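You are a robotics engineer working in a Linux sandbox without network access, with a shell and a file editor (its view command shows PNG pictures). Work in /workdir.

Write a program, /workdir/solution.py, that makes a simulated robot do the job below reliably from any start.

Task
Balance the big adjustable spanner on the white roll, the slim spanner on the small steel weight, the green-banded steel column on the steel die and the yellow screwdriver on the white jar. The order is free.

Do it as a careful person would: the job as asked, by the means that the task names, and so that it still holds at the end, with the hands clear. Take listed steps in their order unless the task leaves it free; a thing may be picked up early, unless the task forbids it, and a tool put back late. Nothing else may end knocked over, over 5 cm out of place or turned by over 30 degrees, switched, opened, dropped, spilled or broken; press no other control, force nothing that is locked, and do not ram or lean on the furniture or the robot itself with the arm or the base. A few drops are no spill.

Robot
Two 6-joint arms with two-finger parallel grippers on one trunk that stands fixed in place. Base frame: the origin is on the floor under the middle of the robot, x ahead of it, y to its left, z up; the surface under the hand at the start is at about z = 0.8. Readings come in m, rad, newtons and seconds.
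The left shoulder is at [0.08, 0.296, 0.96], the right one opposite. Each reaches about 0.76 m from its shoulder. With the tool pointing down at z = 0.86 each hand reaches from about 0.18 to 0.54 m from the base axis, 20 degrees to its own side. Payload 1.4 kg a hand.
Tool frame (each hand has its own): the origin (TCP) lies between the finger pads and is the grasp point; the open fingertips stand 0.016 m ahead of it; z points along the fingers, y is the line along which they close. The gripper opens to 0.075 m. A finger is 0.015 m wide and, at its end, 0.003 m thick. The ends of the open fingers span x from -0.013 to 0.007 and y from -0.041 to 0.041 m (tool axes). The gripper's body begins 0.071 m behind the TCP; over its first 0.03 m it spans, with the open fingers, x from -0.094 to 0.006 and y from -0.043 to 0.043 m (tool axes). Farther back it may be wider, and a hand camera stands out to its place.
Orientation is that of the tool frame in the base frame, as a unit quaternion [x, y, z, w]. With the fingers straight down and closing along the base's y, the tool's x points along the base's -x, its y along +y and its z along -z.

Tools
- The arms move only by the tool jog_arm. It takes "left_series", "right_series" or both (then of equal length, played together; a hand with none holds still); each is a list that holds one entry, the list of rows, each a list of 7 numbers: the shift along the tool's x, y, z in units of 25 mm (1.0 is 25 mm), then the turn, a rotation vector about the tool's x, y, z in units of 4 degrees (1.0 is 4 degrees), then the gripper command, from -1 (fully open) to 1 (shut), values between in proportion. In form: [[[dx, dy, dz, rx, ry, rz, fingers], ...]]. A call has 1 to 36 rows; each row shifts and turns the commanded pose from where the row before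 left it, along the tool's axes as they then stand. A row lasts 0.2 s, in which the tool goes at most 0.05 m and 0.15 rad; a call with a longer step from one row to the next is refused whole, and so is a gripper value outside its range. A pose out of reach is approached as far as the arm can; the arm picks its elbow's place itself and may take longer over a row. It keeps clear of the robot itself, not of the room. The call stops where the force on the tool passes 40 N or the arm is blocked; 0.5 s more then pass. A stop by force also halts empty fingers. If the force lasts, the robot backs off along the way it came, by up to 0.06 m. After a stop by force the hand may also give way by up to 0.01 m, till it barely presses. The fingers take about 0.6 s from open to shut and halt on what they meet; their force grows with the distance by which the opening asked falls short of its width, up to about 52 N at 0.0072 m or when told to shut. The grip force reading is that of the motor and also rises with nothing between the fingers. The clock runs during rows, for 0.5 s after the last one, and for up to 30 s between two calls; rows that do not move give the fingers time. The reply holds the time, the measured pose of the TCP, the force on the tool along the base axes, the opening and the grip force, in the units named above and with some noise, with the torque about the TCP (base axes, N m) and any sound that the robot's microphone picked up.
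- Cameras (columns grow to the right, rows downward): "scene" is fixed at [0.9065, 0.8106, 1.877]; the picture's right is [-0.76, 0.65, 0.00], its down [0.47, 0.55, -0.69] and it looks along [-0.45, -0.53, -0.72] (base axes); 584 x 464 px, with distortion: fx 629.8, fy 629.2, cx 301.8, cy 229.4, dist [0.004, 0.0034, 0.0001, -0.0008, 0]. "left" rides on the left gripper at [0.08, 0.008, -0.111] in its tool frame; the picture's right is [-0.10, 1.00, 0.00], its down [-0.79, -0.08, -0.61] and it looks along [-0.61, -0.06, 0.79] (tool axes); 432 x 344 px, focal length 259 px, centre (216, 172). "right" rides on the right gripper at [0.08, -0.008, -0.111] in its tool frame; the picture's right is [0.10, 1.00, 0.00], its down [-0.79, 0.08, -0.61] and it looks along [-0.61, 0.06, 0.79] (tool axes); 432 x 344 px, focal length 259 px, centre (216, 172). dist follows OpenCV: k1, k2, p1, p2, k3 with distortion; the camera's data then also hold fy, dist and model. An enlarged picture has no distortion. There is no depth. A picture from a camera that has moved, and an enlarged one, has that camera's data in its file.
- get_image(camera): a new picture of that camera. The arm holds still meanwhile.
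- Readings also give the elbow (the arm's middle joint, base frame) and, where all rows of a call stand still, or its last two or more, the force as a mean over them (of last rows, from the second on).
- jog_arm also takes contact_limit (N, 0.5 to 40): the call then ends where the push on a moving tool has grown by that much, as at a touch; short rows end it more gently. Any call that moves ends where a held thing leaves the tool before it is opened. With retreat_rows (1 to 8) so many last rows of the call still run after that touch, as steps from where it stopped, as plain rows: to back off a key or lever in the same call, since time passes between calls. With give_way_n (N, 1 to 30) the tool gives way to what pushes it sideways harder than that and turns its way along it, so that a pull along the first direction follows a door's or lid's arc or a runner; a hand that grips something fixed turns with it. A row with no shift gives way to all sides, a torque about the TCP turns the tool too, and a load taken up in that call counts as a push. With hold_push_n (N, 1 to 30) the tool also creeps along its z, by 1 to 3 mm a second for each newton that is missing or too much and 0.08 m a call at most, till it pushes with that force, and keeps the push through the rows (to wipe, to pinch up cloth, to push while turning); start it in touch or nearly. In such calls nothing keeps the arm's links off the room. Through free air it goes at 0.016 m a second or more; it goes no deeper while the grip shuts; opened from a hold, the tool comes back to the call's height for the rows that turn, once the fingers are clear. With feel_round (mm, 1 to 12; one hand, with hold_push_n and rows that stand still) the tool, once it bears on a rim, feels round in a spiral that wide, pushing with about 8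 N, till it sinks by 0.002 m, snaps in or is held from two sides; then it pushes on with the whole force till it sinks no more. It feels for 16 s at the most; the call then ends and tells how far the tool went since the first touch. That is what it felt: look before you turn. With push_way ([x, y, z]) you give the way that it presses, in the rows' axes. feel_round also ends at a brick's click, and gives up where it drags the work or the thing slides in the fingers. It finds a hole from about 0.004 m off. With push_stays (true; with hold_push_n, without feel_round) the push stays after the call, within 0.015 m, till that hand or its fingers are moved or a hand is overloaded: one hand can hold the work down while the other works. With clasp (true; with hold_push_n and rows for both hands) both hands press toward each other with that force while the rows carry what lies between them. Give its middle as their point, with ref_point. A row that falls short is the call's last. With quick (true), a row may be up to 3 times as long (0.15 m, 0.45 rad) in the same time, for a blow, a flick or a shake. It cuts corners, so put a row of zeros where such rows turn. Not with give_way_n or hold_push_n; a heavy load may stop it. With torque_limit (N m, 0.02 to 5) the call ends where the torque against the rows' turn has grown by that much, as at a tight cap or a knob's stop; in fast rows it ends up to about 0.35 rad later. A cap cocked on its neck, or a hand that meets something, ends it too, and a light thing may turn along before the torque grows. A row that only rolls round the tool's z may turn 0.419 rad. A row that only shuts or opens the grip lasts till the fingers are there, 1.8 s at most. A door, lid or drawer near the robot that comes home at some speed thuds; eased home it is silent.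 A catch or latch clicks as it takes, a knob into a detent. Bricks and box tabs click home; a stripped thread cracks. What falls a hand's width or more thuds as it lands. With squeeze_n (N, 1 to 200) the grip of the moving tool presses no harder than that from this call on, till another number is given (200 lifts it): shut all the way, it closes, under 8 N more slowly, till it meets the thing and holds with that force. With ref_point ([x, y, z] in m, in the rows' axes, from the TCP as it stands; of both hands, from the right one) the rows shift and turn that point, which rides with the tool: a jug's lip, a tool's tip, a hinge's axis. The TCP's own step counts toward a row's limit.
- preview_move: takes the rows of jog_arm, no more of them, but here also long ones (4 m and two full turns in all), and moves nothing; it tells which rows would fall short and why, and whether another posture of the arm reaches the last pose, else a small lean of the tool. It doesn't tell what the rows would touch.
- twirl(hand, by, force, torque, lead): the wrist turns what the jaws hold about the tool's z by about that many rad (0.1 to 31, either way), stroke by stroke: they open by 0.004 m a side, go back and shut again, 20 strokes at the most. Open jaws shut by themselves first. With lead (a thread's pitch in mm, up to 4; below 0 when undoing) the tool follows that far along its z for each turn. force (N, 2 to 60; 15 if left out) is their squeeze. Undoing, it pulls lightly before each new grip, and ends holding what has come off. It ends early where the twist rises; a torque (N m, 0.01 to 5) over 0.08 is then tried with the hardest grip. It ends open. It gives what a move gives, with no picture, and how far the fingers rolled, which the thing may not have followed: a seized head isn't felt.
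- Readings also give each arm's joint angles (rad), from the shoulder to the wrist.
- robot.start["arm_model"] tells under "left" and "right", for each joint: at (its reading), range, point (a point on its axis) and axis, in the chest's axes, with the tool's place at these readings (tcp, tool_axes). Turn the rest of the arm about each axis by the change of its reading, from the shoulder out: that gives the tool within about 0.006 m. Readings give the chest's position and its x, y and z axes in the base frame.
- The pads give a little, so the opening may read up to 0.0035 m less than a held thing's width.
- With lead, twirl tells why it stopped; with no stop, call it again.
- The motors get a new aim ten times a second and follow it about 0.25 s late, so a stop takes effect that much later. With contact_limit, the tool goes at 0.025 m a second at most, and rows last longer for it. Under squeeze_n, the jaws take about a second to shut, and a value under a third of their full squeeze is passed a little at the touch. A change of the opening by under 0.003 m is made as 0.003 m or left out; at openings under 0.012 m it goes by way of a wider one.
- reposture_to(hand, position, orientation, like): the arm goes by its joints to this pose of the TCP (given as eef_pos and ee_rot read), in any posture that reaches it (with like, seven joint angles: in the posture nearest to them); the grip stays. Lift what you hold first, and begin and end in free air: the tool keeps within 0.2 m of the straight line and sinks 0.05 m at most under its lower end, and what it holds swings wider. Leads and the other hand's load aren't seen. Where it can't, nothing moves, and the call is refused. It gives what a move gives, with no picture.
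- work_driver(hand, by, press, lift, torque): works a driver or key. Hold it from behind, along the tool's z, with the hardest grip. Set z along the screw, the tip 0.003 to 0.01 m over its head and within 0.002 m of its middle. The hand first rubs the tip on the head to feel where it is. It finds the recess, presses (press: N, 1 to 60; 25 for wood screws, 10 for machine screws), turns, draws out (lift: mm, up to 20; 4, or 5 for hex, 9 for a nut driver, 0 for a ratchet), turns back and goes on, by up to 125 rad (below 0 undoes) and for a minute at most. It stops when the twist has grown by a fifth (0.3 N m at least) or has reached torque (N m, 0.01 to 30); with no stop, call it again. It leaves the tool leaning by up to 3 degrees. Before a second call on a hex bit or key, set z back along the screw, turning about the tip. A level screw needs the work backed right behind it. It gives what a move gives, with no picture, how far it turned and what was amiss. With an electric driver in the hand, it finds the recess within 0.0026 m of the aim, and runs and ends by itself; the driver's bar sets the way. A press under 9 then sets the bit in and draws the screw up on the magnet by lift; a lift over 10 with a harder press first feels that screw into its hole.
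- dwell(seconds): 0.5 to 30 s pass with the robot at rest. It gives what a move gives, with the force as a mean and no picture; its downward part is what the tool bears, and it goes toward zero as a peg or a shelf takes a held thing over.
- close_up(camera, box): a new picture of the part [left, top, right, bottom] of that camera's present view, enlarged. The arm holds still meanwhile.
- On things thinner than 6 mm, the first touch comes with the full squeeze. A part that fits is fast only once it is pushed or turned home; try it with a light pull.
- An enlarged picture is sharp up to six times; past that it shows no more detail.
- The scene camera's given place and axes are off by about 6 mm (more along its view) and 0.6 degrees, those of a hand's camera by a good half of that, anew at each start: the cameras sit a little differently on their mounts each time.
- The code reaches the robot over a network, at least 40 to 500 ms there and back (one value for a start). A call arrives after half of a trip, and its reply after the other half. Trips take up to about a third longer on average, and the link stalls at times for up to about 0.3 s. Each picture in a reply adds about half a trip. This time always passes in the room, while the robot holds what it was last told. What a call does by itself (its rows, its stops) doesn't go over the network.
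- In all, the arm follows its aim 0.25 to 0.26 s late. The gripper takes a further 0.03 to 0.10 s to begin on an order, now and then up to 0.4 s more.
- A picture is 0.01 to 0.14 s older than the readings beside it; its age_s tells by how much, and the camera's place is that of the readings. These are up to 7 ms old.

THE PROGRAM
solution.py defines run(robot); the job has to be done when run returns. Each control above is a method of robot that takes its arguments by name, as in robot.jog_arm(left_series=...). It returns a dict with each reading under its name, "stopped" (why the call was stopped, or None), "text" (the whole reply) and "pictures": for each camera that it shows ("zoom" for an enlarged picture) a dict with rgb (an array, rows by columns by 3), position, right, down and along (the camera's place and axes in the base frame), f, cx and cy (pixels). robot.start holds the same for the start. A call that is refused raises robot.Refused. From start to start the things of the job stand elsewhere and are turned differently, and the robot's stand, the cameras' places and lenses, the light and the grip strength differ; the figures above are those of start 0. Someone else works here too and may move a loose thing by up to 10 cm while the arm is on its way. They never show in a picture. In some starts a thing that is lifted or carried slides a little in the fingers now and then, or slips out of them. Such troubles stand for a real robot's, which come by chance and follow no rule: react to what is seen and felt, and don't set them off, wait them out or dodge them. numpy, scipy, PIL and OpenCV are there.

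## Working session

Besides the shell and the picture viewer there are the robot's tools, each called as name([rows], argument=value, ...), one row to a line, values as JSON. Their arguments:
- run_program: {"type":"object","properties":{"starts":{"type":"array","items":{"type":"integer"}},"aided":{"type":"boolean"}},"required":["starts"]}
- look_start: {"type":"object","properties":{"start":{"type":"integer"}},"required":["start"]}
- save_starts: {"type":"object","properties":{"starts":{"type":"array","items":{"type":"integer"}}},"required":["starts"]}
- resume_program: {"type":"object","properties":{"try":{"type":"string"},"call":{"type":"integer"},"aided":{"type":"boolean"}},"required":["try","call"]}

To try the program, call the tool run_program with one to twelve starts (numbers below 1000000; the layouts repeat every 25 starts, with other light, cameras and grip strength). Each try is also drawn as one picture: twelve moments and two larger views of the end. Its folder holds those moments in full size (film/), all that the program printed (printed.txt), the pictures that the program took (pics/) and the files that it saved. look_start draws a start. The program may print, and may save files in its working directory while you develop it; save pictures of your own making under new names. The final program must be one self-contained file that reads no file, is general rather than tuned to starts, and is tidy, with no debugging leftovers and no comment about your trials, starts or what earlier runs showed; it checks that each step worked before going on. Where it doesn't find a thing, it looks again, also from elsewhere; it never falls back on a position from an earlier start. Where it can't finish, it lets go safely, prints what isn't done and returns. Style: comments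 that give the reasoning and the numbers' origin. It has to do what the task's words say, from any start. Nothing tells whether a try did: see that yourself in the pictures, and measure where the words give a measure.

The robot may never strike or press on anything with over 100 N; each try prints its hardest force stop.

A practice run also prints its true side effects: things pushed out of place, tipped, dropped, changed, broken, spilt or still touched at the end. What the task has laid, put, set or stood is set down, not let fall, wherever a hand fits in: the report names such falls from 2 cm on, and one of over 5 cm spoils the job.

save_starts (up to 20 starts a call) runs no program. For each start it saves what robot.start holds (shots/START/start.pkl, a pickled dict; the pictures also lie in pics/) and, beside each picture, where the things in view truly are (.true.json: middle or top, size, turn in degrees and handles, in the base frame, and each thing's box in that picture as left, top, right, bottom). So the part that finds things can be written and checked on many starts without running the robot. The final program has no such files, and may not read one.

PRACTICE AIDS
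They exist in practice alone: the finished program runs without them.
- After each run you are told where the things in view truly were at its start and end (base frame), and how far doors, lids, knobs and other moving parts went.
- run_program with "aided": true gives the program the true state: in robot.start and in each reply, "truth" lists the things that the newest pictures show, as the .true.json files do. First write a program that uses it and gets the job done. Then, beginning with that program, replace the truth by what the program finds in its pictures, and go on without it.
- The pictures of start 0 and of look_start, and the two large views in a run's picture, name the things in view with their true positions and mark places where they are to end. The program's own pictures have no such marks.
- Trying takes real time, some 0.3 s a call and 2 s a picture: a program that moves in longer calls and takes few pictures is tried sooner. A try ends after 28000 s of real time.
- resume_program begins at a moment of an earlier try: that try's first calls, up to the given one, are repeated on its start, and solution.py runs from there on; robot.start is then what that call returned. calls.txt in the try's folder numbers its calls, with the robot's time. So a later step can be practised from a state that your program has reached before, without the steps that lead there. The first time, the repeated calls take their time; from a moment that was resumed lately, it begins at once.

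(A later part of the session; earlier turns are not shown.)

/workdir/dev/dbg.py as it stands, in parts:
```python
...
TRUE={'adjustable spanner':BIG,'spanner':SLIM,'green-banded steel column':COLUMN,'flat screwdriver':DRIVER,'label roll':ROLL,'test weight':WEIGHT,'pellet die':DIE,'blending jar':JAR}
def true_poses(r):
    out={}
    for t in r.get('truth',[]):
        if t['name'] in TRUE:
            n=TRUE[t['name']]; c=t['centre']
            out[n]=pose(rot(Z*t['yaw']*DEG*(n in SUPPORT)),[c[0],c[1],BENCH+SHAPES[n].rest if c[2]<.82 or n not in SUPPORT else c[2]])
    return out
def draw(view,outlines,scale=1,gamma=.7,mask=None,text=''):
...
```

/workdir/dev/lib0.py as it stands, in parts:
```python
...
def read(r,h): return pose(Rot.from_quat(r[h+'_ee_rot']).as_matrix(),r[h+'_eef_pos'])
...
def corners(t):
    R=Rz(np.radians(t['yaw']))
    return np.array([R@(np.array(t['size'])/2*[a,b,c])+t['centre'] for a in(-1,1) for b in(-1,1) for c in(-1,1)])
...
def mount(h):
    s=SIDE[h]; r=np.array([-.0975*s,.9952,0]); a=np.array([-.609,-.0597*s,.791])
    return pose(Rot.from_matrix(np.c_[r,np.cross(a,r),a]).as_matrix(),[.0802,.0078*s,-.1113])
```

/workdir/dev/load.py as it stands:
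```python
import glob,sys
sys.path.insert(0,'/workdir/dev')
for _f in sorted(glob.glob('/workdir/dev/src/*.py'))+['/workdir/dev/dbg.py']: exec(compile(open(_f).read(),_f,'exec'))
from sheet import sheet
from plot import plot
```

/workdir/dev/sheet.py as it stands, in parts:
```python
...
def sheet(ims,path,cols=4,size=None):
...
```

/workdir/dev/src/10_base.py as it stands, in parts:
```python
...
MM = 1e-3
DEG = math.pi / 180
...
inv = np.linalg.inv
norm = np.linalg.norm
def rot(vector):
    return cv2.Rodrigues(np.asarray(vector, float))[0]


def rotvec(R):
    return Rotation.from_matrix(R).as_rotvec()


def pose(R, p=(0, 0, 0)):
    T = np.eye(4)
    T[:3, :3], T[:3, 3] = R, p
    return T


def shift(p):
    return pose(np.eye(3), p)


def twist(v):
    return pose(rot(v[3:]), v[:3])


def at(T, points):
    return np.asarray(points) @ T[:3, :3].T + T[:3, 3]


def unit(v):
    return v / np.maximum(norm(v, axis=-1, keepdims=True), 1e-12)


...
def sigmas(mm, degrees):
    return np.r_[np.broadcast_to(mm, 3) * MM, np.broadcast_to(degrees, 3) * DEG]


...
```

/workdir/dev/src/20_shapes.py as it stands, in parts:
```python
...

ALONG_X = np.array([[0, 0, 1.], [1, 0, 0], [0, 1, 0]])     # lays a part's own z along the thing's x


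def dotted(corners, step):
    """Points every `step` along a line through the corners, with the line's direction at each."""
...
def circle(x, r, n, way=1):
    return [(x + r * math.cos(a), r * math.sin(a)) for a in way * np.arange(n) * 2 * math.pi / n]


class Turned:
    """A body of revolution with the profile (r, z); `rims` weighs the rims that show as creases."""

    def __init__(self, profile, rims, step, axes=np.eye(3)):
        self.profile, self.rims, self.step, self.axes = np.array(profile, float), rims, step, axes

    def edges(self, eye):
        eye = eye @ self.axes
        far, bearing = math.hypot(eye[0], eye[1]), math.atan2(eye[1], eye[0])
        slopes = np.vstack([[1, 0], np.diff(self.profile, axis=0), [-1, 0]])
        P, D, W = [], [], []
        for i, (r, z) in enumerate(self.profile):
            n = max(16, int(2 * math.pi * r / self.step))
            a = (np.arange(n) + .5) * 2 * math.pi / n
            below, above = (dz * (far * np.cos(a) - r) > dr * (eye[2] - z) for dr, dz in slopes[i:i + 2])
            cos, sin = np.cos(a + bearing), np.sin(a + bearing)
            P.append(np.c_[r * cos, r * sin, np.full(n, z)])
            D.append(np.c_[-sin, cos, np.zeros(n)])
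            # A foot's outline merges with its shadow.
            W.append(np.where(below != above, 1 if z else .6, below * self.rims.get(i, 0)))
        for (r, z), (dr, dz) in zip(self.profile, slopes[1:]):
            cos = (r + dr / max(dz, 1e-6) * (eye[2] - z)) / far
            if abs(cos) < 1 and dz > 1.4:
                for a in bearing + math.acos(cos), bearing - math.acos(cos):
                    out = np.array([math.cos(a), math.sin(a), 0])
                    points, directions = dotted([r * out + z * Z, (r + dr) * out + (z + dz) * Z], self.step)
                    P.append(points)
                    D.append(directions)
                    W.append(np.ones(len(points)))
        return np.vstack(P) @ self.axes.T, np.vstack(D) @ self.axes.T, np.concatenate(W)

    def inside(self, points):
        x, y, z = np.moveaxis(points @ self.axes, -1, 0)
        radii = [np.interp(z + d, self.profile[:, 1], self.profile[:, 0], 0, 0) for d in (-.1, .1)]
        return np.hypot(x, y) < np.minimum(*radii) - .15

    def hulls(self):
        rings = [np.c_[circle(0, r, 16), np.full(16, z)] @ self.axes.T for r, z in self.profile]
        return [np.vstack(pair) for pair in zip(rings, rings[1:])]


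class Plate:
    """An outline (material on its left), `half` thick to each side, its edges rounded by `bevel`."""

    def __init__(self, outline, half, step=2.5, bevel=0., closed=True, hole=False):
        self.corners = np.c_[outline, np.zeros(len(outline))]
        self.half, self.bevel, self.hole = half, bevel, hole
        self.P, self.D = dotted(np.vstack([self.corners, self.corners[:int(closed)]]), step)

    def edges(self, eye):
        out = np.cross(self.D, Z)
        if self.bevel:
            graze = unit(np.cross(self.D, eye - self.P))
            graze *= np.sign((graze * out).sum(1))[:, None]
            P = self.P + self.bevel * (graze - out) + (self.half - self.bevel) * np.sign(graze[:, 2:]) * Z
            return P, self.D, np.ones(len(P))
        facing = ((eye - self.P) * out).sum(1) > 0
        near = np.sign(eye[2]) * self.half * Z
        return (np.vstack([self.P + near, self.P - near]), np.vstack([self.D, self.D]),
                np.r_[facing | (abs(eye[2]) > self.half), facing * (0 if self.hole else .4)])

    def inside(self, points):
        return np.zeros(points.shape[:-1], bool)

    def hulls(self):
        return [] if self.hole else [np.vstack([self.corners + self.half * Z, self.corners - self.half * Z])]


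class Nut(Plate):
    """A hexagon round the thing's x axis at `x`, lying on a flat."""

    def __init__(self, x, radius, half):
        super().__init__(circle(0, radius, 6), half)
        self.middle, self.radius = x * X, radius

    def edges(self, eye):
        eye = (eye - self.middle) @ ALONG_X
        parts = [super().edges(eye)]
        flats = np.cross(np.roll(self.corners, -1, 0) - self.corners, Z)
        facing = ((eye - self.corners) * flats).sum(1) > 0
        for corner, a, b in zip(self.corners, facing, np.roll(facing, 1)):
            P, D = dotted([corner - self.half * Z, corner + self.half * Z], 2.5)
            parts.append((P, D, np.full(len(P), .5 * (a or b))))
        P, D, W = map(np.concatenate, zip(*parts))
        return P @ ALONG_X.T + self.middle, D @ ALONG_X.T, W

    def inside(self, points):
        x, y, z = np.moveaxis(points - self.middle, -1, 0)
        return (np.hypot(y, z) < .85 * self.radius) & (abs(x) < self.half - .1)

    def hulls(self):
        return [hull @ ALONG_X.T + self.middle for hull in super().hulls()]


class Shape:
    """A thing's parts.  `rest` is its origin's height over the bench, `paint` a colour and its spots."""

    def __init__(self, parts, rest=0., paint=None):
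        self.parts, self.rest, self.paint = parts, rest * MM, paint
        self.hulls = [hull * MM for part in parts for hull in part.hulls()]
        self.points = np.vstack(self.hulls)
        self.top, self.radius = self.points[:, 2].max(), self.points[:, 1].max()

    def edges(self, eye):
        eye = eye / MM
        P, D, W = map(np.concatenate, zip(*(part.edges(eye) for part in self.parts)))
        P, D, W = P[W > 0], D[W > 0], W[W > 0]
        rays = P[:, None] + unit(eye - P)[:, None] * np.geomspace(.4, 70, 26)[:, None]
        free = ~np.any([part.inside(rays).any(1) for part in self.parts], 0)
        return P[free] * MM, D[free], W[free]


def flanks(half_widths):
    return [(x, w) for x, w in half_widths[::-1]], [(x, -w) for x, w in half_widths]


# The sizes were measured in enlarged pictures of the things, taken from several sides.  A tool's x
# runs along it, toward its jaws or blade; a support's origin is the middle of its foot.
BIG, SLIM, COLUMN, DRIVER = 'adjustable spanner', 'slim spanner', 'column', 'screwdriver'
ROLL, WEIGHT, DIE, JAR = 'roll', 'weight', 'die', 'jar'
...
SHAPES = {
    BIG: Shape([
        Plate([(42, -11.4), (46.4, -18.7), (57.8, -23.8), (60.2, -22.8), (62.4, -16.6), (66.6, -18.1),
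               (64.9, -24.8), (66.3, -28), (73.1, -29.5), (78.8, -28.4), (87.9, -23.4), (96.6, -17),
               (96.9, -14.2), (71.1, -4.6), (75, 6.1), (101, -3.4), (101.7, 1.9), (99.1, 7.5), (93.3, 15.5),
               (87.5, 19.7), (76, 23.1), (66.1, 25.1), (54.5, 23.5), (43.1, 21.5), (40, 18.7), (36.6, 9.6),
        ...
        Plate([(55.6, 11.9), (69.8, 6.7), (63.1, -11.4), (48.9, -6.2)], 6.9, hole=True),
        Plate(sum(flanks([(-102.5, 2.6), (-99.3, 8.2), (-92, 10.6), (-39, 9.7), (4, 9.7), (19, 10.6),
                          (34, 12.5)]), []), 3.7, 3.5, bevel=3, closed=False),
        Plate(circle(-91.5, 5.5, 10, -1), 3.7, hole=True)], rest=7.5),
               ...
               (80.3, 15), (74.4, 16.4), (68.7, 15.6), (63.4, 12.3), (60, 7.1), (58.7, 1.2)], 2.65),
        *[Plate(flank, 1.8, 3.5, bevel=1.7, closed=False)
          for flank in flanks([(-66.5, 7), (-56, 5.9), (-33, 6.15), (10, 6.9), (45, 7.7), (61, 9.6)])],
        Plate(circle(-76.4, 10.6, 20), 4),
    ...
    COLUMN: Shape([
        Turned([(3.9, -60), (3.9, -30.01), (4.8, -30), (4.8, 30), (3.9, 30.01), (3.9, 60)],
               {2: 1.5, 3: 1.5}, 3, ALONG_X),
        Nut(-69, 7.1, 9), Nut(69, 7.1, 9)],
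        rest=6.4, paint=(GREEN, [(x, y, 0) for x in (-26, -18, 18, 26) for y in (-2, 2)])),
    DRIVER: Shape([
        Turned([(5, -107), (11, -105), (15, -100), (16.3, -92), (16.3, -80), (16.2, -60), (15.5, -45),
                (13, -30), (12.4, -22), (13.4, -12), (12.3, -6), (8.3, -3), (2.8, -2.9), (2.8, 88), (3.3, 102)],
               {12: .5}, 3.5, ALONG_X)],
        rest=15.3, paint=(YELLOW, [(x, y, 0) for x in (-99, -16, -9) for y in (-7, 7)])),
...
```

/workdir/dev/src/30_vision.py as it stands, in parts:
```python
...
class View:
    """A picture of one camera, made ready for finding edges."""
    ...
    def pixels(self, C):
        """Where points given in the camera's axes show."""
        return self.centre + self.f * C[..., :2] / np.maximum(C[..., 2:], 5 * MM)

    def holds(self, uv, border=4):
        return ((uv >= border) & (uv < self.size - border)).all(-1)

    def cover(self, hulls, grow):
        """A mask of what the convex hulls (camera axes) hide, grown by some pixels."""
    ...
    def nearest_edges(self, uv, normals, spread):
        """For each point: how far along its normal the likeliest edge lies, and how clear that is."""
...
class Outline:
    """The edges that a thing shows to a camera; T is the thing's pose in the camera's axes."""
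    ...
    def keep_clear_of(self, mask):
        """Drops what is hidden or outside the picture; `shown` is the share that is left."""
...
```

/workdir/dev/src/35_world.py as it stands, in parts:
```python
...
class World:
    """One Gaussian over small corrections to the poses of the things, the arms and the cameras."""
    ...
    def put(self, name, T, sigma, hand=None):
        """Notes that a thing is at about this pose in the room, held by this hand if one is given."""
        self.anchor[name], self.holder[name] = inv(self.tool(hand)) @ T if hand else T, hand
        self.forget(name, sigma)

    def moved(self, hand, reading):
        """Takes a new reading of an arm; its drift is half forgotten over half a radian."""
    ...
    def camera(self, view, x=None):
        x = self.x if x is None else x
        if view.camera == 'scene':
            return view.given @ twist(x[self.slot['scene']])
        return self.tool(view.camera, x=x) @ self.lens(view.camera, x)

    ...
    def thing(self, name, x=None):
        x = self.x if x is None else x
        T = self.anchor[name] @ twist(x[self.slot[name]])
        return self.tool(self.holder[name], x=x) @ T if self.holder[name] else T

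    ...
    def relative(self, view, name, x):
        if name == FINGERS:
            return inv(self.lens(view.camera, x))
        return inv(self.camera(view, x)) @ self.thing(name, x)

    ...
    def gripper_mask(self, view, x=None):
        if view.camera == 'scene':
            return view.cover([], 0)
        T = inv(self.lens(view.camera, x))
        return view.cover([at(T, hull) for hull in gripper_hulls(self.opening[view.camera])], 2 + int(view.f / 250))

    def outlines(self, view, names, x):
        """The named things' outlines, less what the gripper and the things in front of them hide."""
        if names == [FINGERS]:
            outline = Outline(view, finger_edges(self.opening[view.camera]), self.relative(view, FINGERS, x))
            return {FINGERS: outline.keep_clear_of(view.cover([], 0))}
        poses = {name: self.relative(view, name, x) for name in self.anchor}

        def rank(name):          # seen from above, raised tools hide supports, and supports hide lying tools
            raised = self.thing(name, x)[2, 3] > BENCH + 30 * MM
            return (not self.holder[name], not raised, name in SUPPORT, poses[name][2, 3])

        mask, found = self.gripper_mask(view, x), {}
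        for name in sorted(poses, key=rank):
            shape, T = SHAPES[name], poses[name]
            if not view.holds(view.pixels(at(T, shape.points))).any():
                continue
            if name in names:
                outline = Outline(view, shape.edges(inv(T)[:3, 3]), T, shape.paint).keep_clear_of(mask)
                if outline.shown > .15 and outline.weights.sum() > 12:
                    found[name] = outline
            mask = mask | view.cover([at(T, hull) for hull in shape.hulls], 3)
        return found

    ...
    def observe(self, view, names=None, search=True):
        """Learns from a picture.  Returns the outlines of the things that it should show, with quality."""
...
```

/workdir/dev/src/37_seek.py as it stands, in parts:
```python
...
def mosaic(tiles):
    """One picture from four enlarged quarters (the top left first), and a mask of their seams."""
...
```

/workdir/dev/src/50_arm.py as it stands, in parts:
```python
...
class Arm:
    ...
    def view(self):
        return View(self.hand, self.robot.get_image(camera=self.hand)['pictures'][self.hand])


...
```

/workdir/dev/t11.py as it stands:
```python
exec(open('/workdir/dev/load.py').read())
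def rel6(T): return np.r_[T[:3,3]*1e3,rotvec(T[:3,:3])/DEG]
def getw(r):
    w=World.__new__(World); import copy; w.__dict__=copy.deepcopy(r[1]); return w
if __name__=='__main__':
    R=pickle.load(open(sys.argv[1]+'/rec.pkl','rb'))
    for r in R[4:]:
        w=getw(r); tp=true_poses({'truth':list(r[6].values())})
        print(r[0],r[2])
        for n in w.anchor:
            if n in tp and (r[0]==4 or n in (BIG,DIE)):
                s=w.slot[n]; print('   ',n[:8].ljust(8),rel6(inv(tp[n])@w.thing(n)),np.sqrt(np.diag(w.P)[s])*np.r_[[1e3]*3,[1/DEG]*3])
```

View /workdir/viz/s.png

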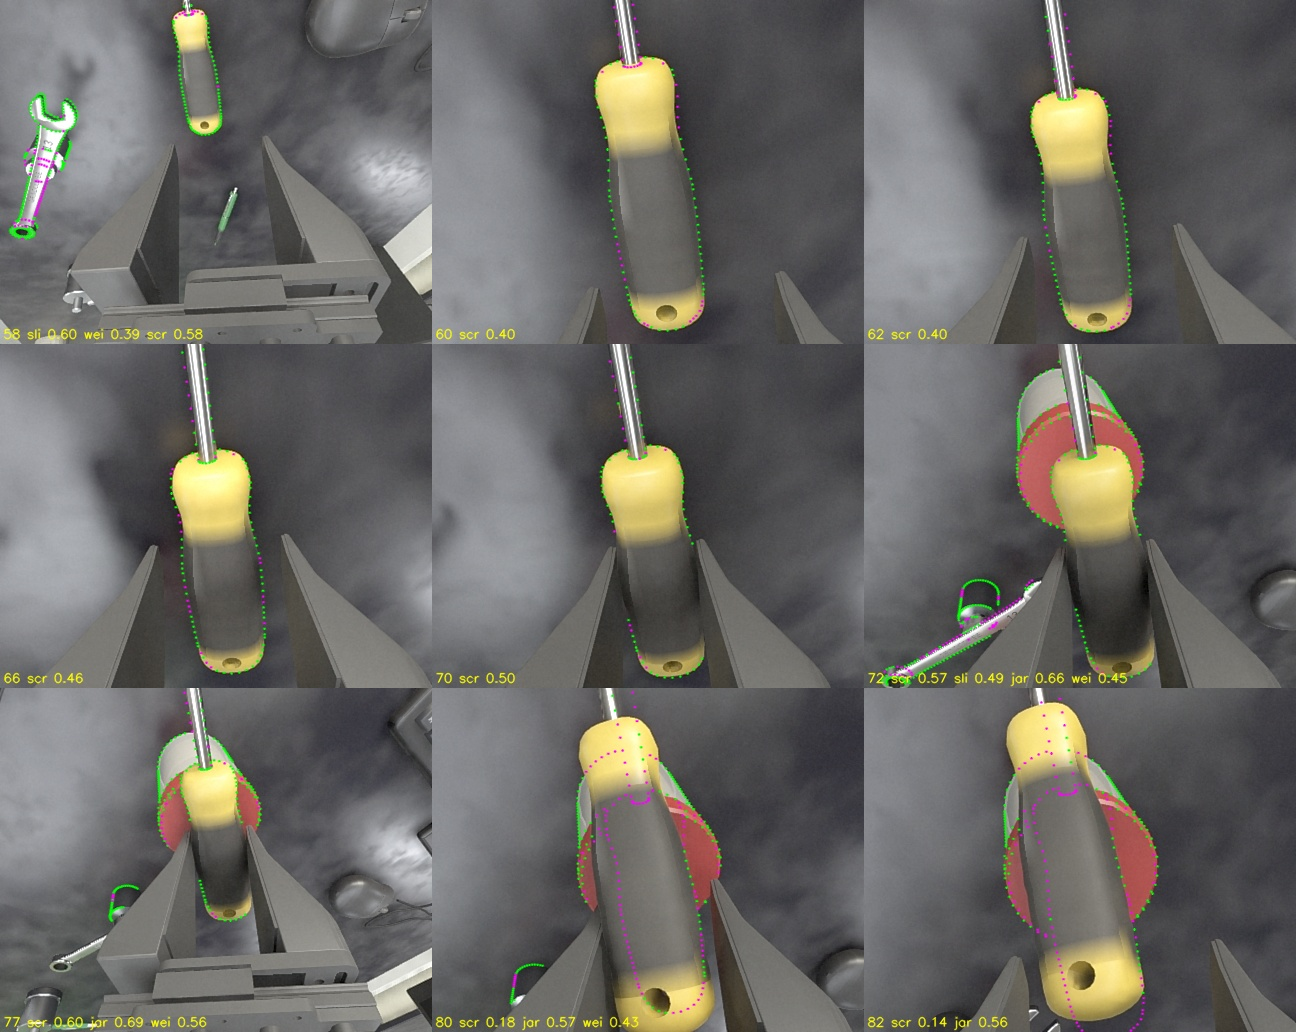

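```bash
cd /workdir; cat > dev/t13.py <<'E'
exec(open('/workdir/dev/t11.py').read().split("if __name__")[0])
import itertools
def crops(name,runs,least=60):
    out=[]
    for d in runs:
        for r in pickle.load(open(d+'/rec.pkl','rb'))[4:]:
            w=getw(r); v=View(r[2],r[3]); w.moved(r[2],v.given@inv(w.mount[r[2]]))
            if w.holder[name]: continue
            T=w.relative(v,name,w.x); C=at(T,SHAPES[name].points); uv=v.pixels(C)
            if v.holds(uv).mean()>.9 and C[:,2].min()>.03:
                lo=np.maximum(uv.min(0)-10,0).astype(int); hi=(uv.max(0)+10).astype(int)
                out.append((v.f/np.median(C[:,2]),d[-6:],r[0],v.rgb[lo[1]:hi[1],lo[0]:hi[0]]))
    return sorted(out,key=lambda o:-o[0])
runs=['runs/012_start10','runs/012_start2']
ims=[]
for n in (WEIGHT,):
    c=crops(n,runs); print([(round(a),b,k) for a,b,k,_ in c[:14]])
    ims+=[(255*(x[3]/255.)**.6).astype('u1') for x in c[:12:3]]
for s in (4,6,11,17):
    L=pickle.load(open(f'runs/006_start{s}/log.pkl','rb'))
    for h,n,r in L:
        if n in('flat screwdriver','green-banded steel column') and 'zoom' in r['pictures'] and h=='scene': ims.append((255*(r['pictures']['zoom']['rgb']/255.)**.7).astype('u1'))
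sheet(ims,'viz/s.png',4,(400,320))
E
python dev/t13.py
```

```text
[(7044, 'tart10', 53), (6945, 'tart10', 51), (2777, 'start2', 91), (2740, 'start2', 93), (2711, 'start2', 72), (2692, 'start2', 81), (2662, 'start2', 83), (2622, 'tart10', 55), (2615, 'start2', 100), (2603, 'start2', 98), (2561, 'start2', 89), (2534, 'tart10', 57), (2500, 'start2', 95), (2374, 'start2', 41)]
```

View /workdir/viz/s.png

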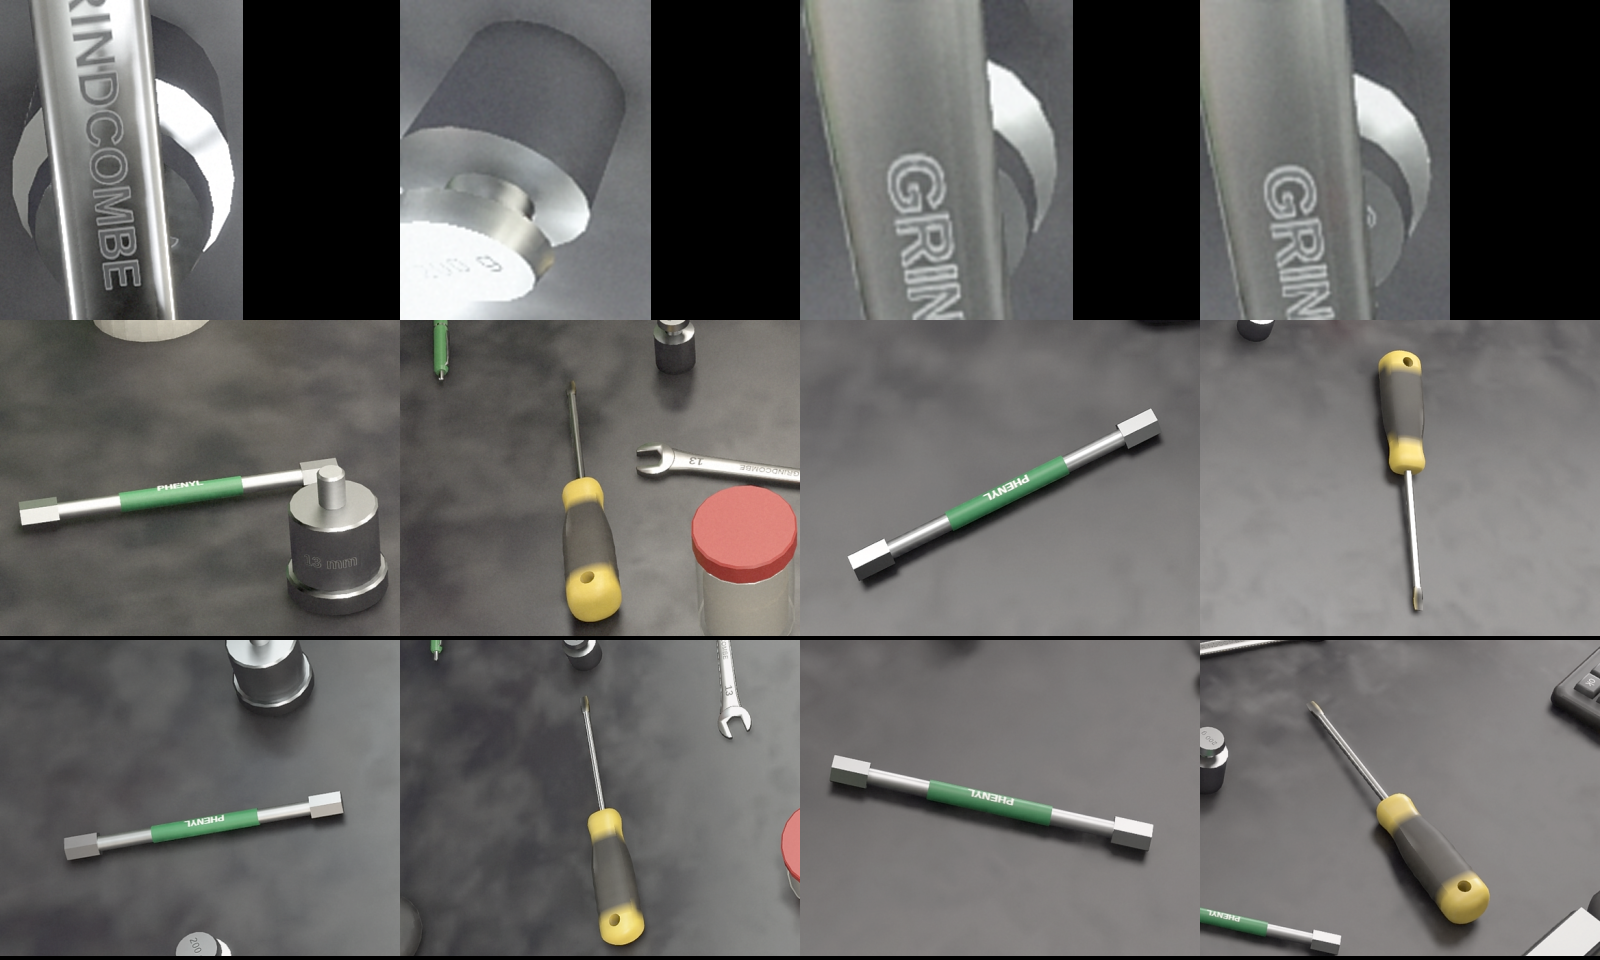

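```bash
cd /workdir; python - <<'E'
p='dev/src/20_shapes.py'; s=open(p).read()
a=s.index('class Turned:'); b=s.index('class Plate:')
s=s[:a]+'''class Turned:
    """A body of revolution with the profile (r, z); `rims` weighs the rims that show as creases."""

    def __init__(self, profile, rims, step):
        self.profile, self.rims, self.step = np.array(profile, float), rims, step

    def edges(self, eye):
        far, bearing = math.hypot(eye[0], eye[1]), math.atan2(eye[1], eye[0])
        slopes = np.vstack([[1, 0], np.diff(self.profile, axis=0), [-1, 0]])
        P, D, W = [], [], []
        for i, (r, z) in enumerate(self.profile):
            n = max(16, int(2 * math.pi * r / self.step))
            a = (np.arange(n) + .5) * 2 * math.pi / n
            below, above = (dz * (far * np.cos(a) - r) > dr * (eye[2] - z) for dr, dz in slopes[i:i + 2])
            cos, sin = np.cos(a + bearing), np.sin(a + bearing)
            P.append(np.c_[r * cos, r * sin, np.full(n, z)])
            D.append(np.c_[-sin, cos, np.zeros(n)])
            # A foot's outline merges with its shadow.
            W.append(np.where(below != above, 1 if z else .6, below * self.rims.get(i, 0)))
        for (r, z), (dr, dz) in zip(self.profile, slopes[1:]):
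            cos = (r + dr / max(dz, 1e-6) * (eye[2] - z)) / far
            if abs(cos) < 1 and dz > 1.4:
                for a in bearing + math.acos(cos), bearing - math.acos(cos):
                    out = np.array([math.cos(a), math.sin(a), 0])
                    points, directions = dotted([r * out + z * Z, (r + dr) * out + (z + dz) * Z], self.step)
                    P.append(points)
                    D.append(directions)
                    W.append(np.ones(len(points)))
        return np.vstack(P), np.vstack(D), np.concatenate(W)

    def inside(self, points):
        x, y, z = np.moveaxis(points, -1, 0)
        radii = [np.interp(z + d, self.profile[:, 1], self.profile[:, 0], 0, 0) for d in (-.1, .1)]
        return np.hypot(x, y) < np.minimum(*radii) - .15

    def hulls(self):
        rings = [np.c_[circle(0, r, 16), np.full(16, z)] for r, z in self.profile]
        return [np.vstack(pair) for pair in zip(rings, rings[1:])]


'''+s[b:]
a=s.index('class Nut(Plate):'); b=s.index('class Shape:')
s=s[:a]+'''class Bar(Plate):
    """The stretch of a spanner between its ends: two rounded flanks, given as (x, half width)."""

    def __init__(self, widths, half, bevel):
        flanks = [[(x, w) for x, w in widths[::-1]], [(x, -w) for x, w in widths]]
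        super().__init__(sum(flanks, []), half, bevel=bevel)
        dots = [dotted(np.c_[flank, np.zeros(len(flank))], 3.5) for flank in flanks]
        self.P, self.D = map(np.vstack, zip(*dots))


class Nut(Plate):
    """A hexagonal prism."""

    def __init__(self, radius, half):
        super().__init__(circle(0, radius, 6), half)
        self.radius = radius

    def edges(self, eye):
        parts = [super().edges(eye)]
        flats = np.cross(np.roll(self.corners, -1, 0) - self.corners, Z)
        facing = ((eye - self.corners) * flats).sum(1) > 0
        for corner, a, b in zip(self.corners, facing, np.roll(facing, 1)):
            P, D = dotted([corner - self.half * Z, corner + self.half * Z], 2.5)
            parts.append((P, D, np.full(len(P), .5 * (a or b))))
        return map(np.concatenate, zip(*parts))

    def inside(self, points):
        return (norm(points[..., :2], axis=-1) < .85 * self.radius) & (abs(points[..., 2]) < self.half - .1)


class Laid:
    """A part laid down with its own z along the thing's x: moved, dipped (degrees) and flattened."""

    def __init__(self, part, origin=(0, 0, 0), dip=0., flat=1.):
        self.part, self.T = part, pose(rot(dip * DEG * Y) @ np.c_[-flat * Z, Y, X], origin)

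    def edges(self, eye):
        P, D, W = self.part.edges(at(inv(self.T), eye))
        return at(self.T, P), unit(D @ self.T[:3, :3].T), W

    def inside(self, points):
        return self.part.inside(at(inv(self.T), points))

    def hulls(self):
        return [at(self.T, hull) for hull in self.part.hulls()]


'''+s[b:]
s=s.replace('''ALONG_X = np.array([[0, 0, 1.], [1, 0, 0], [0, 1, 0]])     # lays a part's own z along the thing's x


''','')
s=s.replace('''def flanks(half_widths):
    return [(x, w) for x, w in half_widths[::-1]], [(x, -w) for x, w in half_widths]


''','')
s=s.replace('''step=2.5, bevel=0., closed=True, hole=False''','''step=2.5, bevel=0., hole=False''').replace('self.corners[:int(closed)]','self.corners[:1]')
s=s.replace('''        Plate(sum(flanks([(-102.5, 2.6), (-99.3, 8.2), (-92, 10.6), (-39, 9.7), (4, 9.7), (19, 10.6),
                          (34, 12.5)]), []), 3.7, 3.5, bevel=3, closed=False),''','''        Bar([(-102.5, 2.6), (-99.3, 8.2), (-92, 10.6), (-39, 9.7), (4, 9.7), (19, 10.6), (34, 12.5)], 3.7, 3),''')
s=s.replace('''        *[Plate(flank, 1.8, 3.5, bevel=1.7, closed=False)
          for flank in flanks([(-66.5, 7), (-56, 5.9), (-33, 6.15), (10, 6.9), (45, 7.7), (61, 9.6)])],''','''        Bar([(-66.5, 7), (-56, 5.9), (-33, 6.15), (10, 6.9), (45, 7.7), (61, 9.6)], 1.8, 1.7),''')
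s=s.replace('''        Turned([(3.9, -60), (3.9, -30.01), (4.8, -30), (4.8, 30), (3.9, 30.01), (3.9, 60)],
               {2: 1.5, 3: 1.5}, 3, ALONG_X),
        Nut(-69, 7.1, 9), Nut(69, 7.1, 9)],
        rest=6.4,''','''        Laid(Turned([(3.9, -60), (3.9, -30.01), (4.8, -30), (4.8, 30), (3.9, 30.01), (3.9, 60)], {2: 1.5, 3: 1.5}, 3)),
        Laid(Nut(7, 9), -69 * X), Laid(Nut(7, 9), 69 * X)],
        rest=7,''')
s=s.replace('''        Turned([(5, -107), (11, -105), (15, -100), (16.3, -92), (16.3, -80), (16.2, -60), (15.5, -45),
                (13, -30), (12.4, -22), (13.4, -12), (12.3, -6), (8.3, -3), (2.8, -2.9), (2.8, 88), (3.3, 102)],
               {12: .5}, 3.5, ALONG_X)],''','''        Laid(Turned([(5, -107), (11, -105), (15, -100), (16.3, -92), (16.3, -80), (16.2, -60), (15.5, -45),
                     (13, -30), (12.4, -22), (13.4, -12), (12.3, -6), (8.3, -3)], {}, 3.5)),
        Laid(Turned([(2.8, -2.9), (2.8, 88), (3.3, 102)], {0: .5}, 3.5))],''')
open(p,'w').write(s)
p='dev/src/35_world.py'; s=open(p).read()
s=s.replace('''            if not view.holds(view.pixels(at(T, shape.points))).any():
                continue
''','''            uv = view.pixels(at(T, shape.points))
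            if (uv.max(0) < 0).any() or (uv.min(0) > view.size).any():
                continue
''')
open(p,'w').write(s)
E
cat > dev/refine2.py <<'E'
exec(open('/workdir/dev/t11.py').read().split("if __name__")[0])
from scipy.spatial import cKDTree
np.set_printoptions(precision=2)
NAMEOF={v:k for k,v in TRUE.items()}
def gather(name,runs):
    obs=[]
    for s in (4,6,11,17):
        for h,n,r in pickle.load(open(f'runs/006_start{s}/log.pkl','rb')):
            if n==NAMEOF[name] and 'zoom' in r['pictures'] and h=='scene' and name in true_poses(r):
                v=View('scene',r['pictures']['zoom']); To=true_poses(r)[name]
                w=World.__new__(World); w.__dict__=getw(pickle.load(open(runs[0]+'/rec.pkl','rb'))[0]).__dict__
                w.put(name,To,sigmas((.5,.5,.3),(.2,.2,.4))); o=w.observe(v,[name])
                obs.append(dict(v=v,T=w.relative(v,name,w.x),T0=inv(v.given)@To,S=sigmas((8,8,12),.6),mask=v.cover([],0),tag='s%d'%s))
    for d in runs:
        for r in pickle.load(open(d+'/rec.pkl','rb'))[4:]:
            w=getw(r); v=View(r[2],r[3])
            if r[2]=='scene' or name not in w.anchor: continue
            w.moved(r[2],v.given@inv(w.mount[r[2]]))
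            o=w.outlines(v,[name],w.x).get(name)
            if o is None or o.shown<.4 or v.f/np.median(o.C[:,2])<1700: continue
            o=w.observe(v).get(name)
            if o is None or o.quality<.36: continue
            T=w.relative(v,name,w.x); mask=w.gripper_mask(v)
            for other in w.anchor:
                if other!=name and w.thing(other)[2,3]>w.thing(name)[2,3]+.02: mask|=v.cover([at(w.relative(v,other,w.x),h) for h in SHAPES[other].hulls],3)
            obs.append(dict(v=v,T=T,T0=T,S=sigmas((3,3,4),1.2 if name!=DRIVER else 4),mask=mask,tag=d[-2:]+':%d'%r[0]))
    return obs
def outl(o,shape,T): return Outline(o['v'],shape.edges(inv(T)[:3,3]),T).keep_clear_of(o['mask'])
def refine(build,p,sig,obs,spreads=(1.5,1,1,.7,.7,.5,.5,.35,.3)):
    p=np.array(p,float); p0=p.copy(); sig=np.broadcast_to(sig,p.shape)
    for sp in spreads:
        shape=build(p); pert=[build(p+np.eye(len(p))[k]*sig[k]*.1) for k in range(len(p))]
        H=np.diag(4/sig**2); g=-H@(p-p0); qs=[]
        for o in obs:
            v=o['v']; I=np.diag(1/o['S']**2)
            def err():
                c=shift(o['T0'][:3,3]); d=inv(c)@o['T']@inv(o['T0'])@c; return np.r_[d[:3,3],rotvec(d[:3,:3])]
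            for it in range(3):
                ol=outl(o,shape,o['T']); px=max(1,sp*MM*v.f/np.median(ol.C[:,2])); off,cl=v.nearest_edges(ol.uv,ol.normals,px)
                a=v.f/ol.C[:,2:]*np.c_[ol.normals,-(ol.normals*ol.C[:,:2]).sum(1)/ol.C[:,2]]; c=o['T0'][:3,3]
                Jo=np.c_[a,np.cross(ol.C-c,a)]; wt=cl*ol.weights/px**2
                Hoo=Jo.T@(Jo*wt[:,None])+I; go=Jo.T@(wt*off)-I@err()
                if it<2: o['T']=shift(c)@twist(np.linalg.solve(Hoo,go))@shift(-c)@o['T']
            qs.append((cl*ol.weights).sum()/ol.weights.sum()); o['ol']=ol; ol.quality=qs[-1]
            J=[]
            for k,s in enumerate(pert):
                P,D,W=s.edges(inv(o['T'])[:3,3]); o2=Outline(v,(P,D,W),o['T'])
                _,i=cKDTree(np.c_[P,D*5e-3]).query(np.c_[ol.P,ol.D*5e-3])
                d=((o2.uv[i]-ol.uv)*ol.normals).sum(1); d[abs(d)>.6*MM*v.f/ol.C[:,2]]=0
                J.append(d/(sig[k]*.1))
            J=np.array(J).T; Hpo=J.T@(Jo*wt[:,None])
            H+=J.T@(J*wt[:,None])-Hpo@np.linalg.solve(Hoo,Hpo.T); g+=J.T@(wt*off)-Hpo@np.linalg.solve(Hoo,go)
        p+=np.linalg.solve(H,g); print(sp,'q %.3f'%np.mean(qs),end='; ',flush=True)
    print(); return p
def show(obs,n=12):
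    k=np.linspace(0,len(obs)-1,n).astype(int); sheet([draw(obs[i]['v'],{'':obs[i]['ol']},text=obs[i]['tag']) for i in k],'viz/s.png',4,(432,344))
E
cat > dev/r_d.py <<'E'
exec(open('/workdir/dev/refine2.py').read())
obs=gather(DRIVER,['runs/012_start10','runs/012_start2']); print(len(obs))
def build(p):
    r=p[:12]; x=[p[12],p[13],p[14],-92,-80,-60,-45,-32,-22,-13,p[15],p[16]]
    return Shape([Laid(Turned(list(zip(r,x)),{},3.5),(0,p[17],p[18]),p[19],p[20]/20),Laid(Turned([(p[21],p[16]+.1),(p[21],90),(p[22],p[23])],{0:.5},3.5),(0,p[24],p[25]),p[26])],rest=15.3)
p=[5,11,15,16.3,16.3,16.2,15.5,13,12.4,13.4,12.3,8.3, -107,-105,-100,-6,-3, 0,-2,2,19.5, 2.8,3.3,102, 0,-2,2]
p=refine(build,p,1.5,obs); print(p[:12],p[12:17],p[17:21],p[21:]); show(obs)
E
time python dev/r_d.py
```

```text
37
1.5 q 0.756; 1 q 0.750; 1 q 0.756; 0.7 q 0.729; 0.7 q 0.734; 0.5 q 0.705; 0.5 q 0.708; 0.35 q 0.687; 0.3 q 0.682; 
[ 5.14 11.26 16.53 16.26 16.3  16.13 15.48 12.89 12.33 13.75 11.89  9.7 ] [-107.56 -105.72 -100.55   -6.25   -4.83] [-0.17 -2.43  2.04 19.41] [  2.06   4.02 102.08  -0.36  -1.99   2.5 ]
real	0m41.557s
user	0m53.109s
sys	0m0.903s
```

View /workdir/viz/s.png

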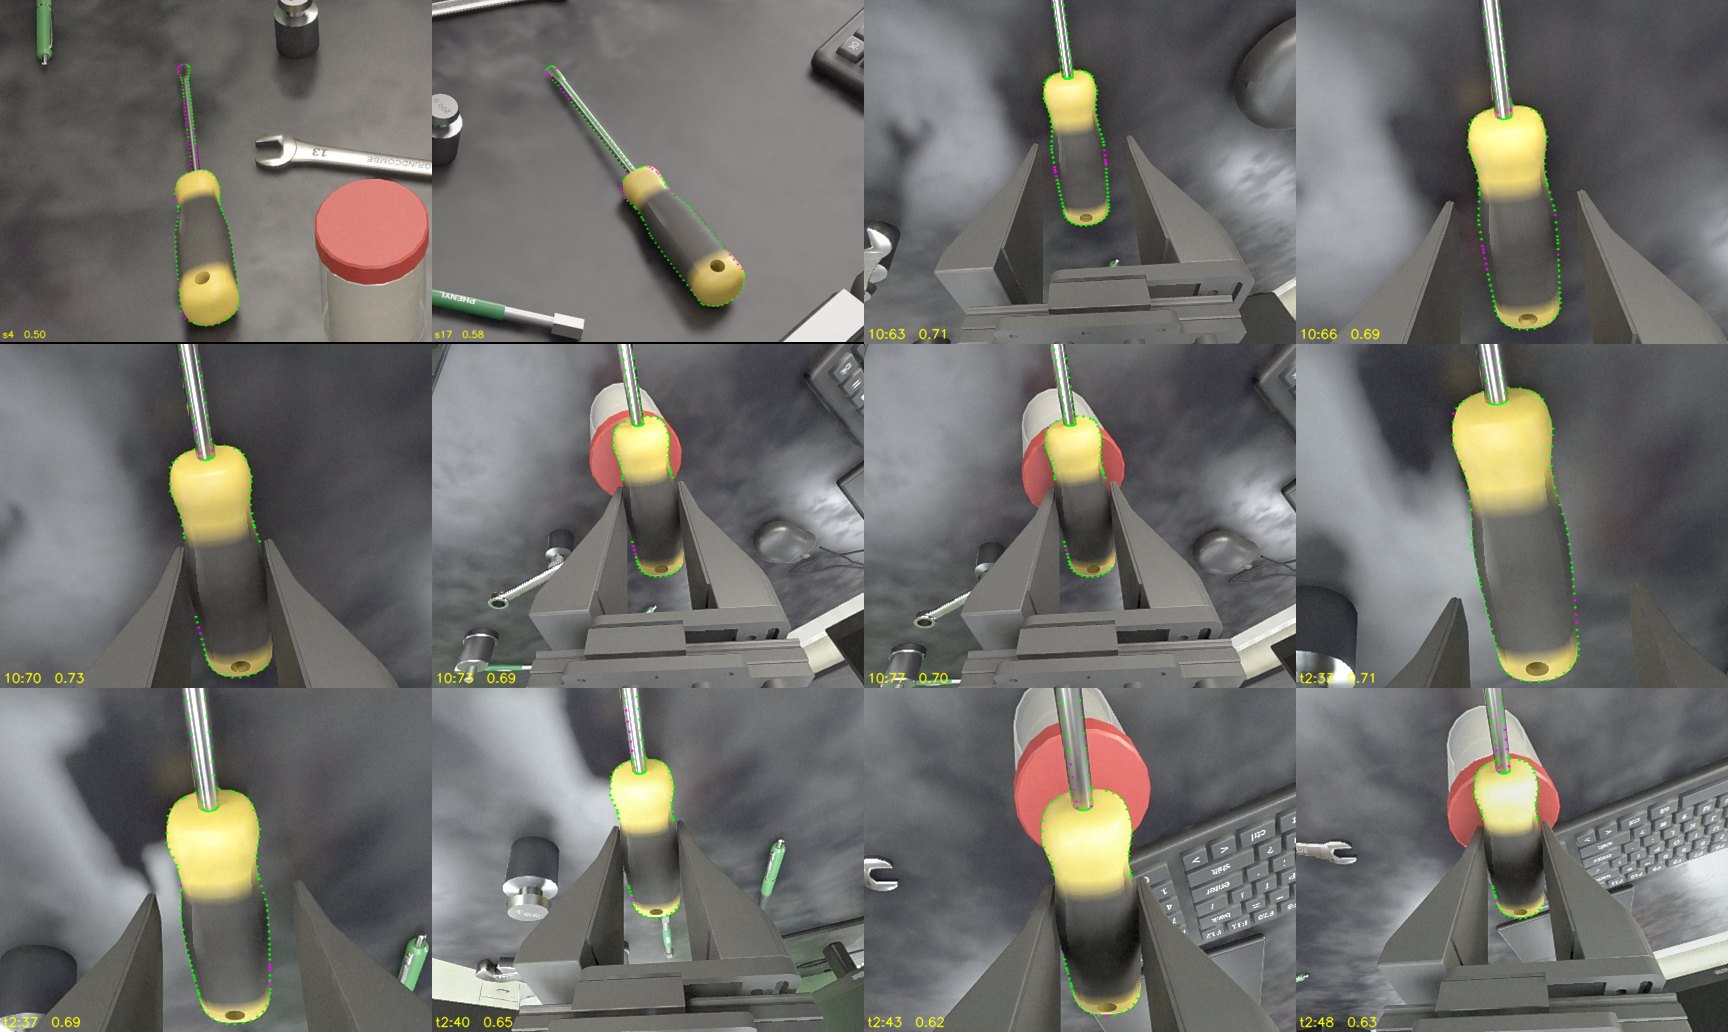

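```bash
cd /workdir; head -20 dev/t8.py; ls runs/010_start25
```

```text
exec(open('dev/load.py').read())
import copy
ims=[]
for s in map(int,sys.argv[1:]):
    st,L=pickle.load(open(f'runs/010_start{s}/log.pkl','rb')); w=World(st); t0=time.time()
    tiles=[r['pictures']['zoom'] for r in L[1:5]]
    if s==25: print([(t['f'],t['cx'],t['cy'],t['rgb'].shape) for t in tiles])
    tr={}
    for r in [st]+L: tr.update(true_poses(r))
    p,seams=mosaic(tiles); v=View('scene',p); S=Seeker(w,v,WORK_AREA,seams); line=''; O={}
    for n in SHAPES:
        line+='\n   %-7s'%n[:7]
        for k,(sc,T) in enumerate(S.places(n,3)):
            c=copy.deepcopy(w); c.put(n,T,ON_BENCH); o=c.fit(v,[n],c.x,(2,1.5,1,1,.5,.5))[2]; q=o[n].quality if n in o else 0
            d=norm(T[:2,3]-tr[n][:2,3])*1e3; a=(heading(inv(tr[n])@T)/DEG+90)%(180 if n==COLUMN else 360)-90
            line+=' | %.2f %.2f %s'%(sc,q,'OK  ' if d<35 and abs(a)<8 and k==0 else '%3d,%d'%(d,a))
            if k==0: O.update(o)
    print(s,'%.0fs'%(time.time()-t0),line); ims.append(draw(v,O))
    for h,r in zip(SIDE,L[5:]):
        vv=View(h,r['pictures'][h]); o=w.observe(vv,[FINGERS]); print('   ',h,o[FINGERS].quality.round(2),w.x[w.slot[h,'mount']]*[1e3,1e3,1e3,57,57,57],end='')
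calls.txt
film
film.png
log.pkl
pics
printed.txt
solution.py
```

```bash
cd /workdir; cat > dev/r_d2.py <<'E'
exec(open('/workdir/dev/refine2.py').read())
ims=[]; rays=[]
for s in (25,26,27,29,30,32,33,38,39):
    st,L=pickle.load(open(f'runs/010_start{s}/log.pkl','rb')); w=World(st)
    tiles=[r['pictures']['zoom'] for r in L[1:5]]; tr={}
    for r in [st]+L: tr.update(true_poses(r))
    p,seams=mosaic(tiles); v=View('scene',p)
    for n in tr:
        if n!=DRIVER: w.put(n,tr[n],sigmas((.4,.4,.3),(.2,.2,.4)))
    o=w.observe(v); o=w.observe(v)
    T=inv(w.camera(v))@tr[DRIVER]
    # rectify on the vertical plane through the axis
    xs=np.arange(-115,115,.25)*MM; zs=np.arange(25,-25,-.25)*MM
    G=np.stack(np.broadcast_arrays(xs[None],0,zs[:,None]),-1); uv=v.pixels(at(T,G)).astype('f4')
    im=cv2.remap(v.rgb,uv,None,cv2.INTER_CUBIC); im=(255*(im/255.)**.6).astype('u1')
    for z in (0,-5,-10,-15): im[int((25-z)*4),::6]=(255,0,0)
    e=inv(T)[:3,3]; cv2.putText(im,'%d %s'%(s,unit(e).round(2)),(5,15),0,.5,(0,255,255)); ims.append((abs(unit(e)[1]),im))
ims=[i for _,i in sorted(ims,key=lambda x:-x[0])][:6]
sheet(ims,'viz/s.png',2)
E
time python dev/r_d2.py
```

```text
real	0m14.366s
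user	0m23.247s
sys	0m1.302s
```

View /workdir/viz/s.png

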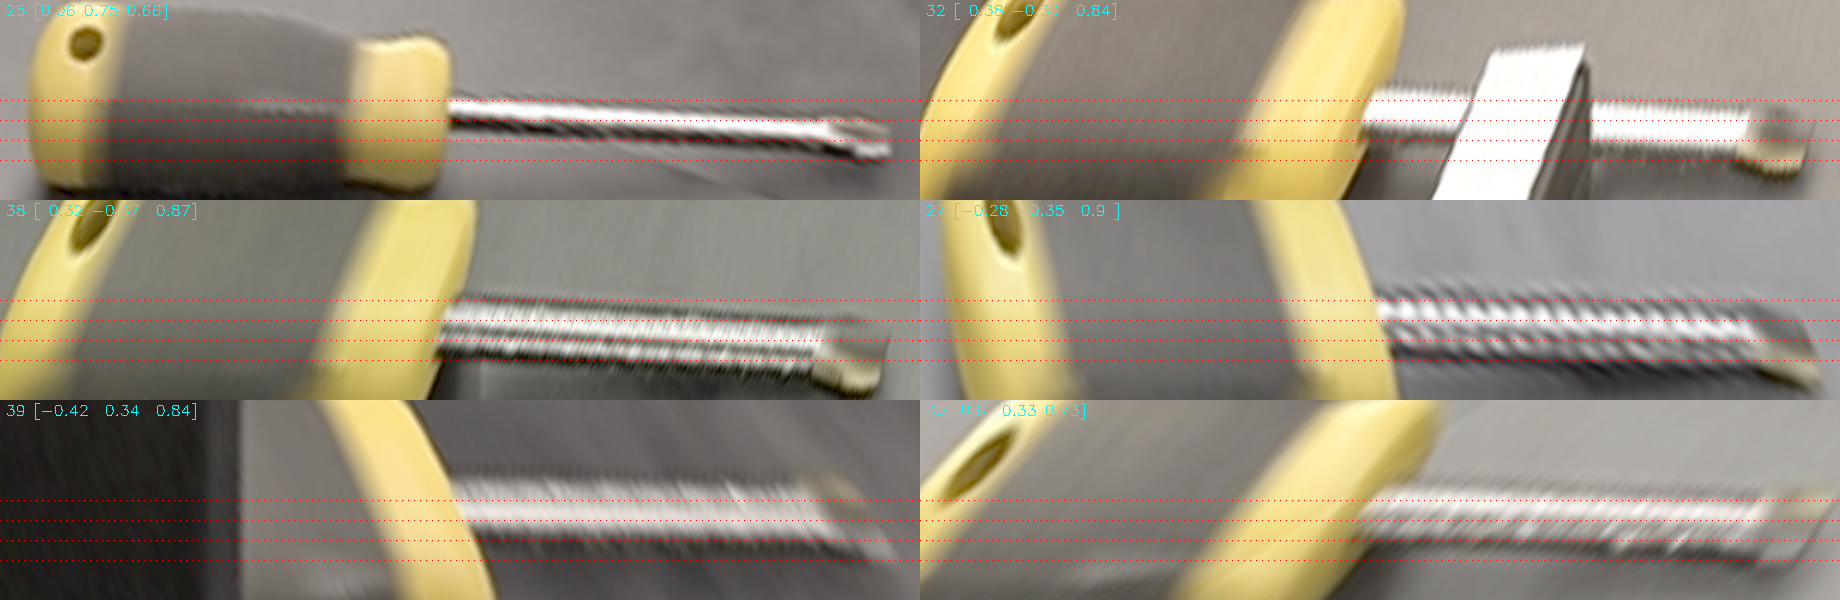

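```bash
cd /workdir; cat > dev/r_d.py <<'E'
exec(open('/workdir/dev/refine2.py').read())
runs=['runs/012_start10','runs/012_start2']
def build(p):
    r=p[:12]; x=[p[12],p[13],p[14],-92,-80,-60,-45,-32,-22,-13,p[15],p[16]]
    return Shape([Laid(Turned(list(zip(r,x))+[(2.9,p[16]+.1),(2.9,90),(3.5,104)],{12:.5},3.5),(0,0,p[17]),3.5,p[18]/20)],rest=15.5)
p=[5,11.2,15.5,16.3,16.3,16.1,15.5,13,12.4,13.6,12,9, -107.3,-105.5,-100,-6.2,-4.2, -3.5,19]
SHAPES[DRIVER]=build(p)
obs=gather(DRIVER,runs); print(len(obs))
p=refine(build,p,[1.2]*17+[.3,1],obs,(1,1,.7,.5,.5,.35,.3)); print(p[:12],p[12:17],p[17:]); 
def bd(p): return Shape([Turned([(24,0),(24,p[0]),(p[1],p[2]),(p[3],p[2]+.01),(p[3],p[4]),(p[5],p[6]),(p[7],p[6]+.01),(p[7],p[8]),(p[9],66)],{0: .5, 1: 1, 2: .5, 3: .5, 4: 1, 5: .5, 6: .5, 7: 1, 8: 1}, 2.5)])
o2=gather(DIE,runs); print(len(o2)); print(refine(bd,[10.2,22.8,11.9,21,46.2,19.8,47.9,6.5,64.5,5.3],1.5,o2))
def bw(p): return Shape([Turned([(15,0),(15,p[0]),(p[1],p[2]),(p[1],p[3]),(p[4],p[5]),(p[6],46)],{0: .6, 1: 1, 2:.3, 4: 1, 5: 1}, 2)])
o3=gather(WEIGHT,runs); print(len(o3)); print(refine(bw,[30.7,6.3,33,37,12,40.5,10.6],1.5,o3))
k=lambda o,n:[o[i] for i in np.linspace(0,len(o)-1,n).astype(int)]
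show(k(obs,4)+k(o2,4)+k(o3,4))
E
time python dev/r_d.py
```

```text
37
1 q 0.728; 1 q 0.735; 0.7 q 0.704; 0.5 q 0.669; 0.5 q 0.670; 0.35 q 0.640; 0.3 q 0.636; 
[ 5.22 11.54 16.5  16.29 16.38 16.16 15.53 12.95 12.47 13.91 11.92  9.89] [-107.77 -106.23 -100.54   -6.15   -4.78] [-3.55 18.81]
37
1.5 q 0.736; 1 q 0.699; 1 q 0.700; 0.7 q 0.649; 0.7 q 0.651; 0.5 q 0.601; 0.5 q 0.602; 0.35 q 0.573; 0.3 q 0.569; 
[ 9.57 22.31 10.8  20.88 45.84 20.2  47.72  6.48 64.29  5.33]
27
1.5 q 0.739; 1 q 0.729; 1 q 0.730; 0.7 q 0.719; 0.7 q 0.719; 0.5 q 0.706; 0.5 q 0.706; 0.35 q 0.696; 0.3 q 0.695; 
[30.72  6.75 32.32 37.22 11.84 40.58 10.49]
real	1m14.752s
user	1m48.120s
sys	0m2.230s
```

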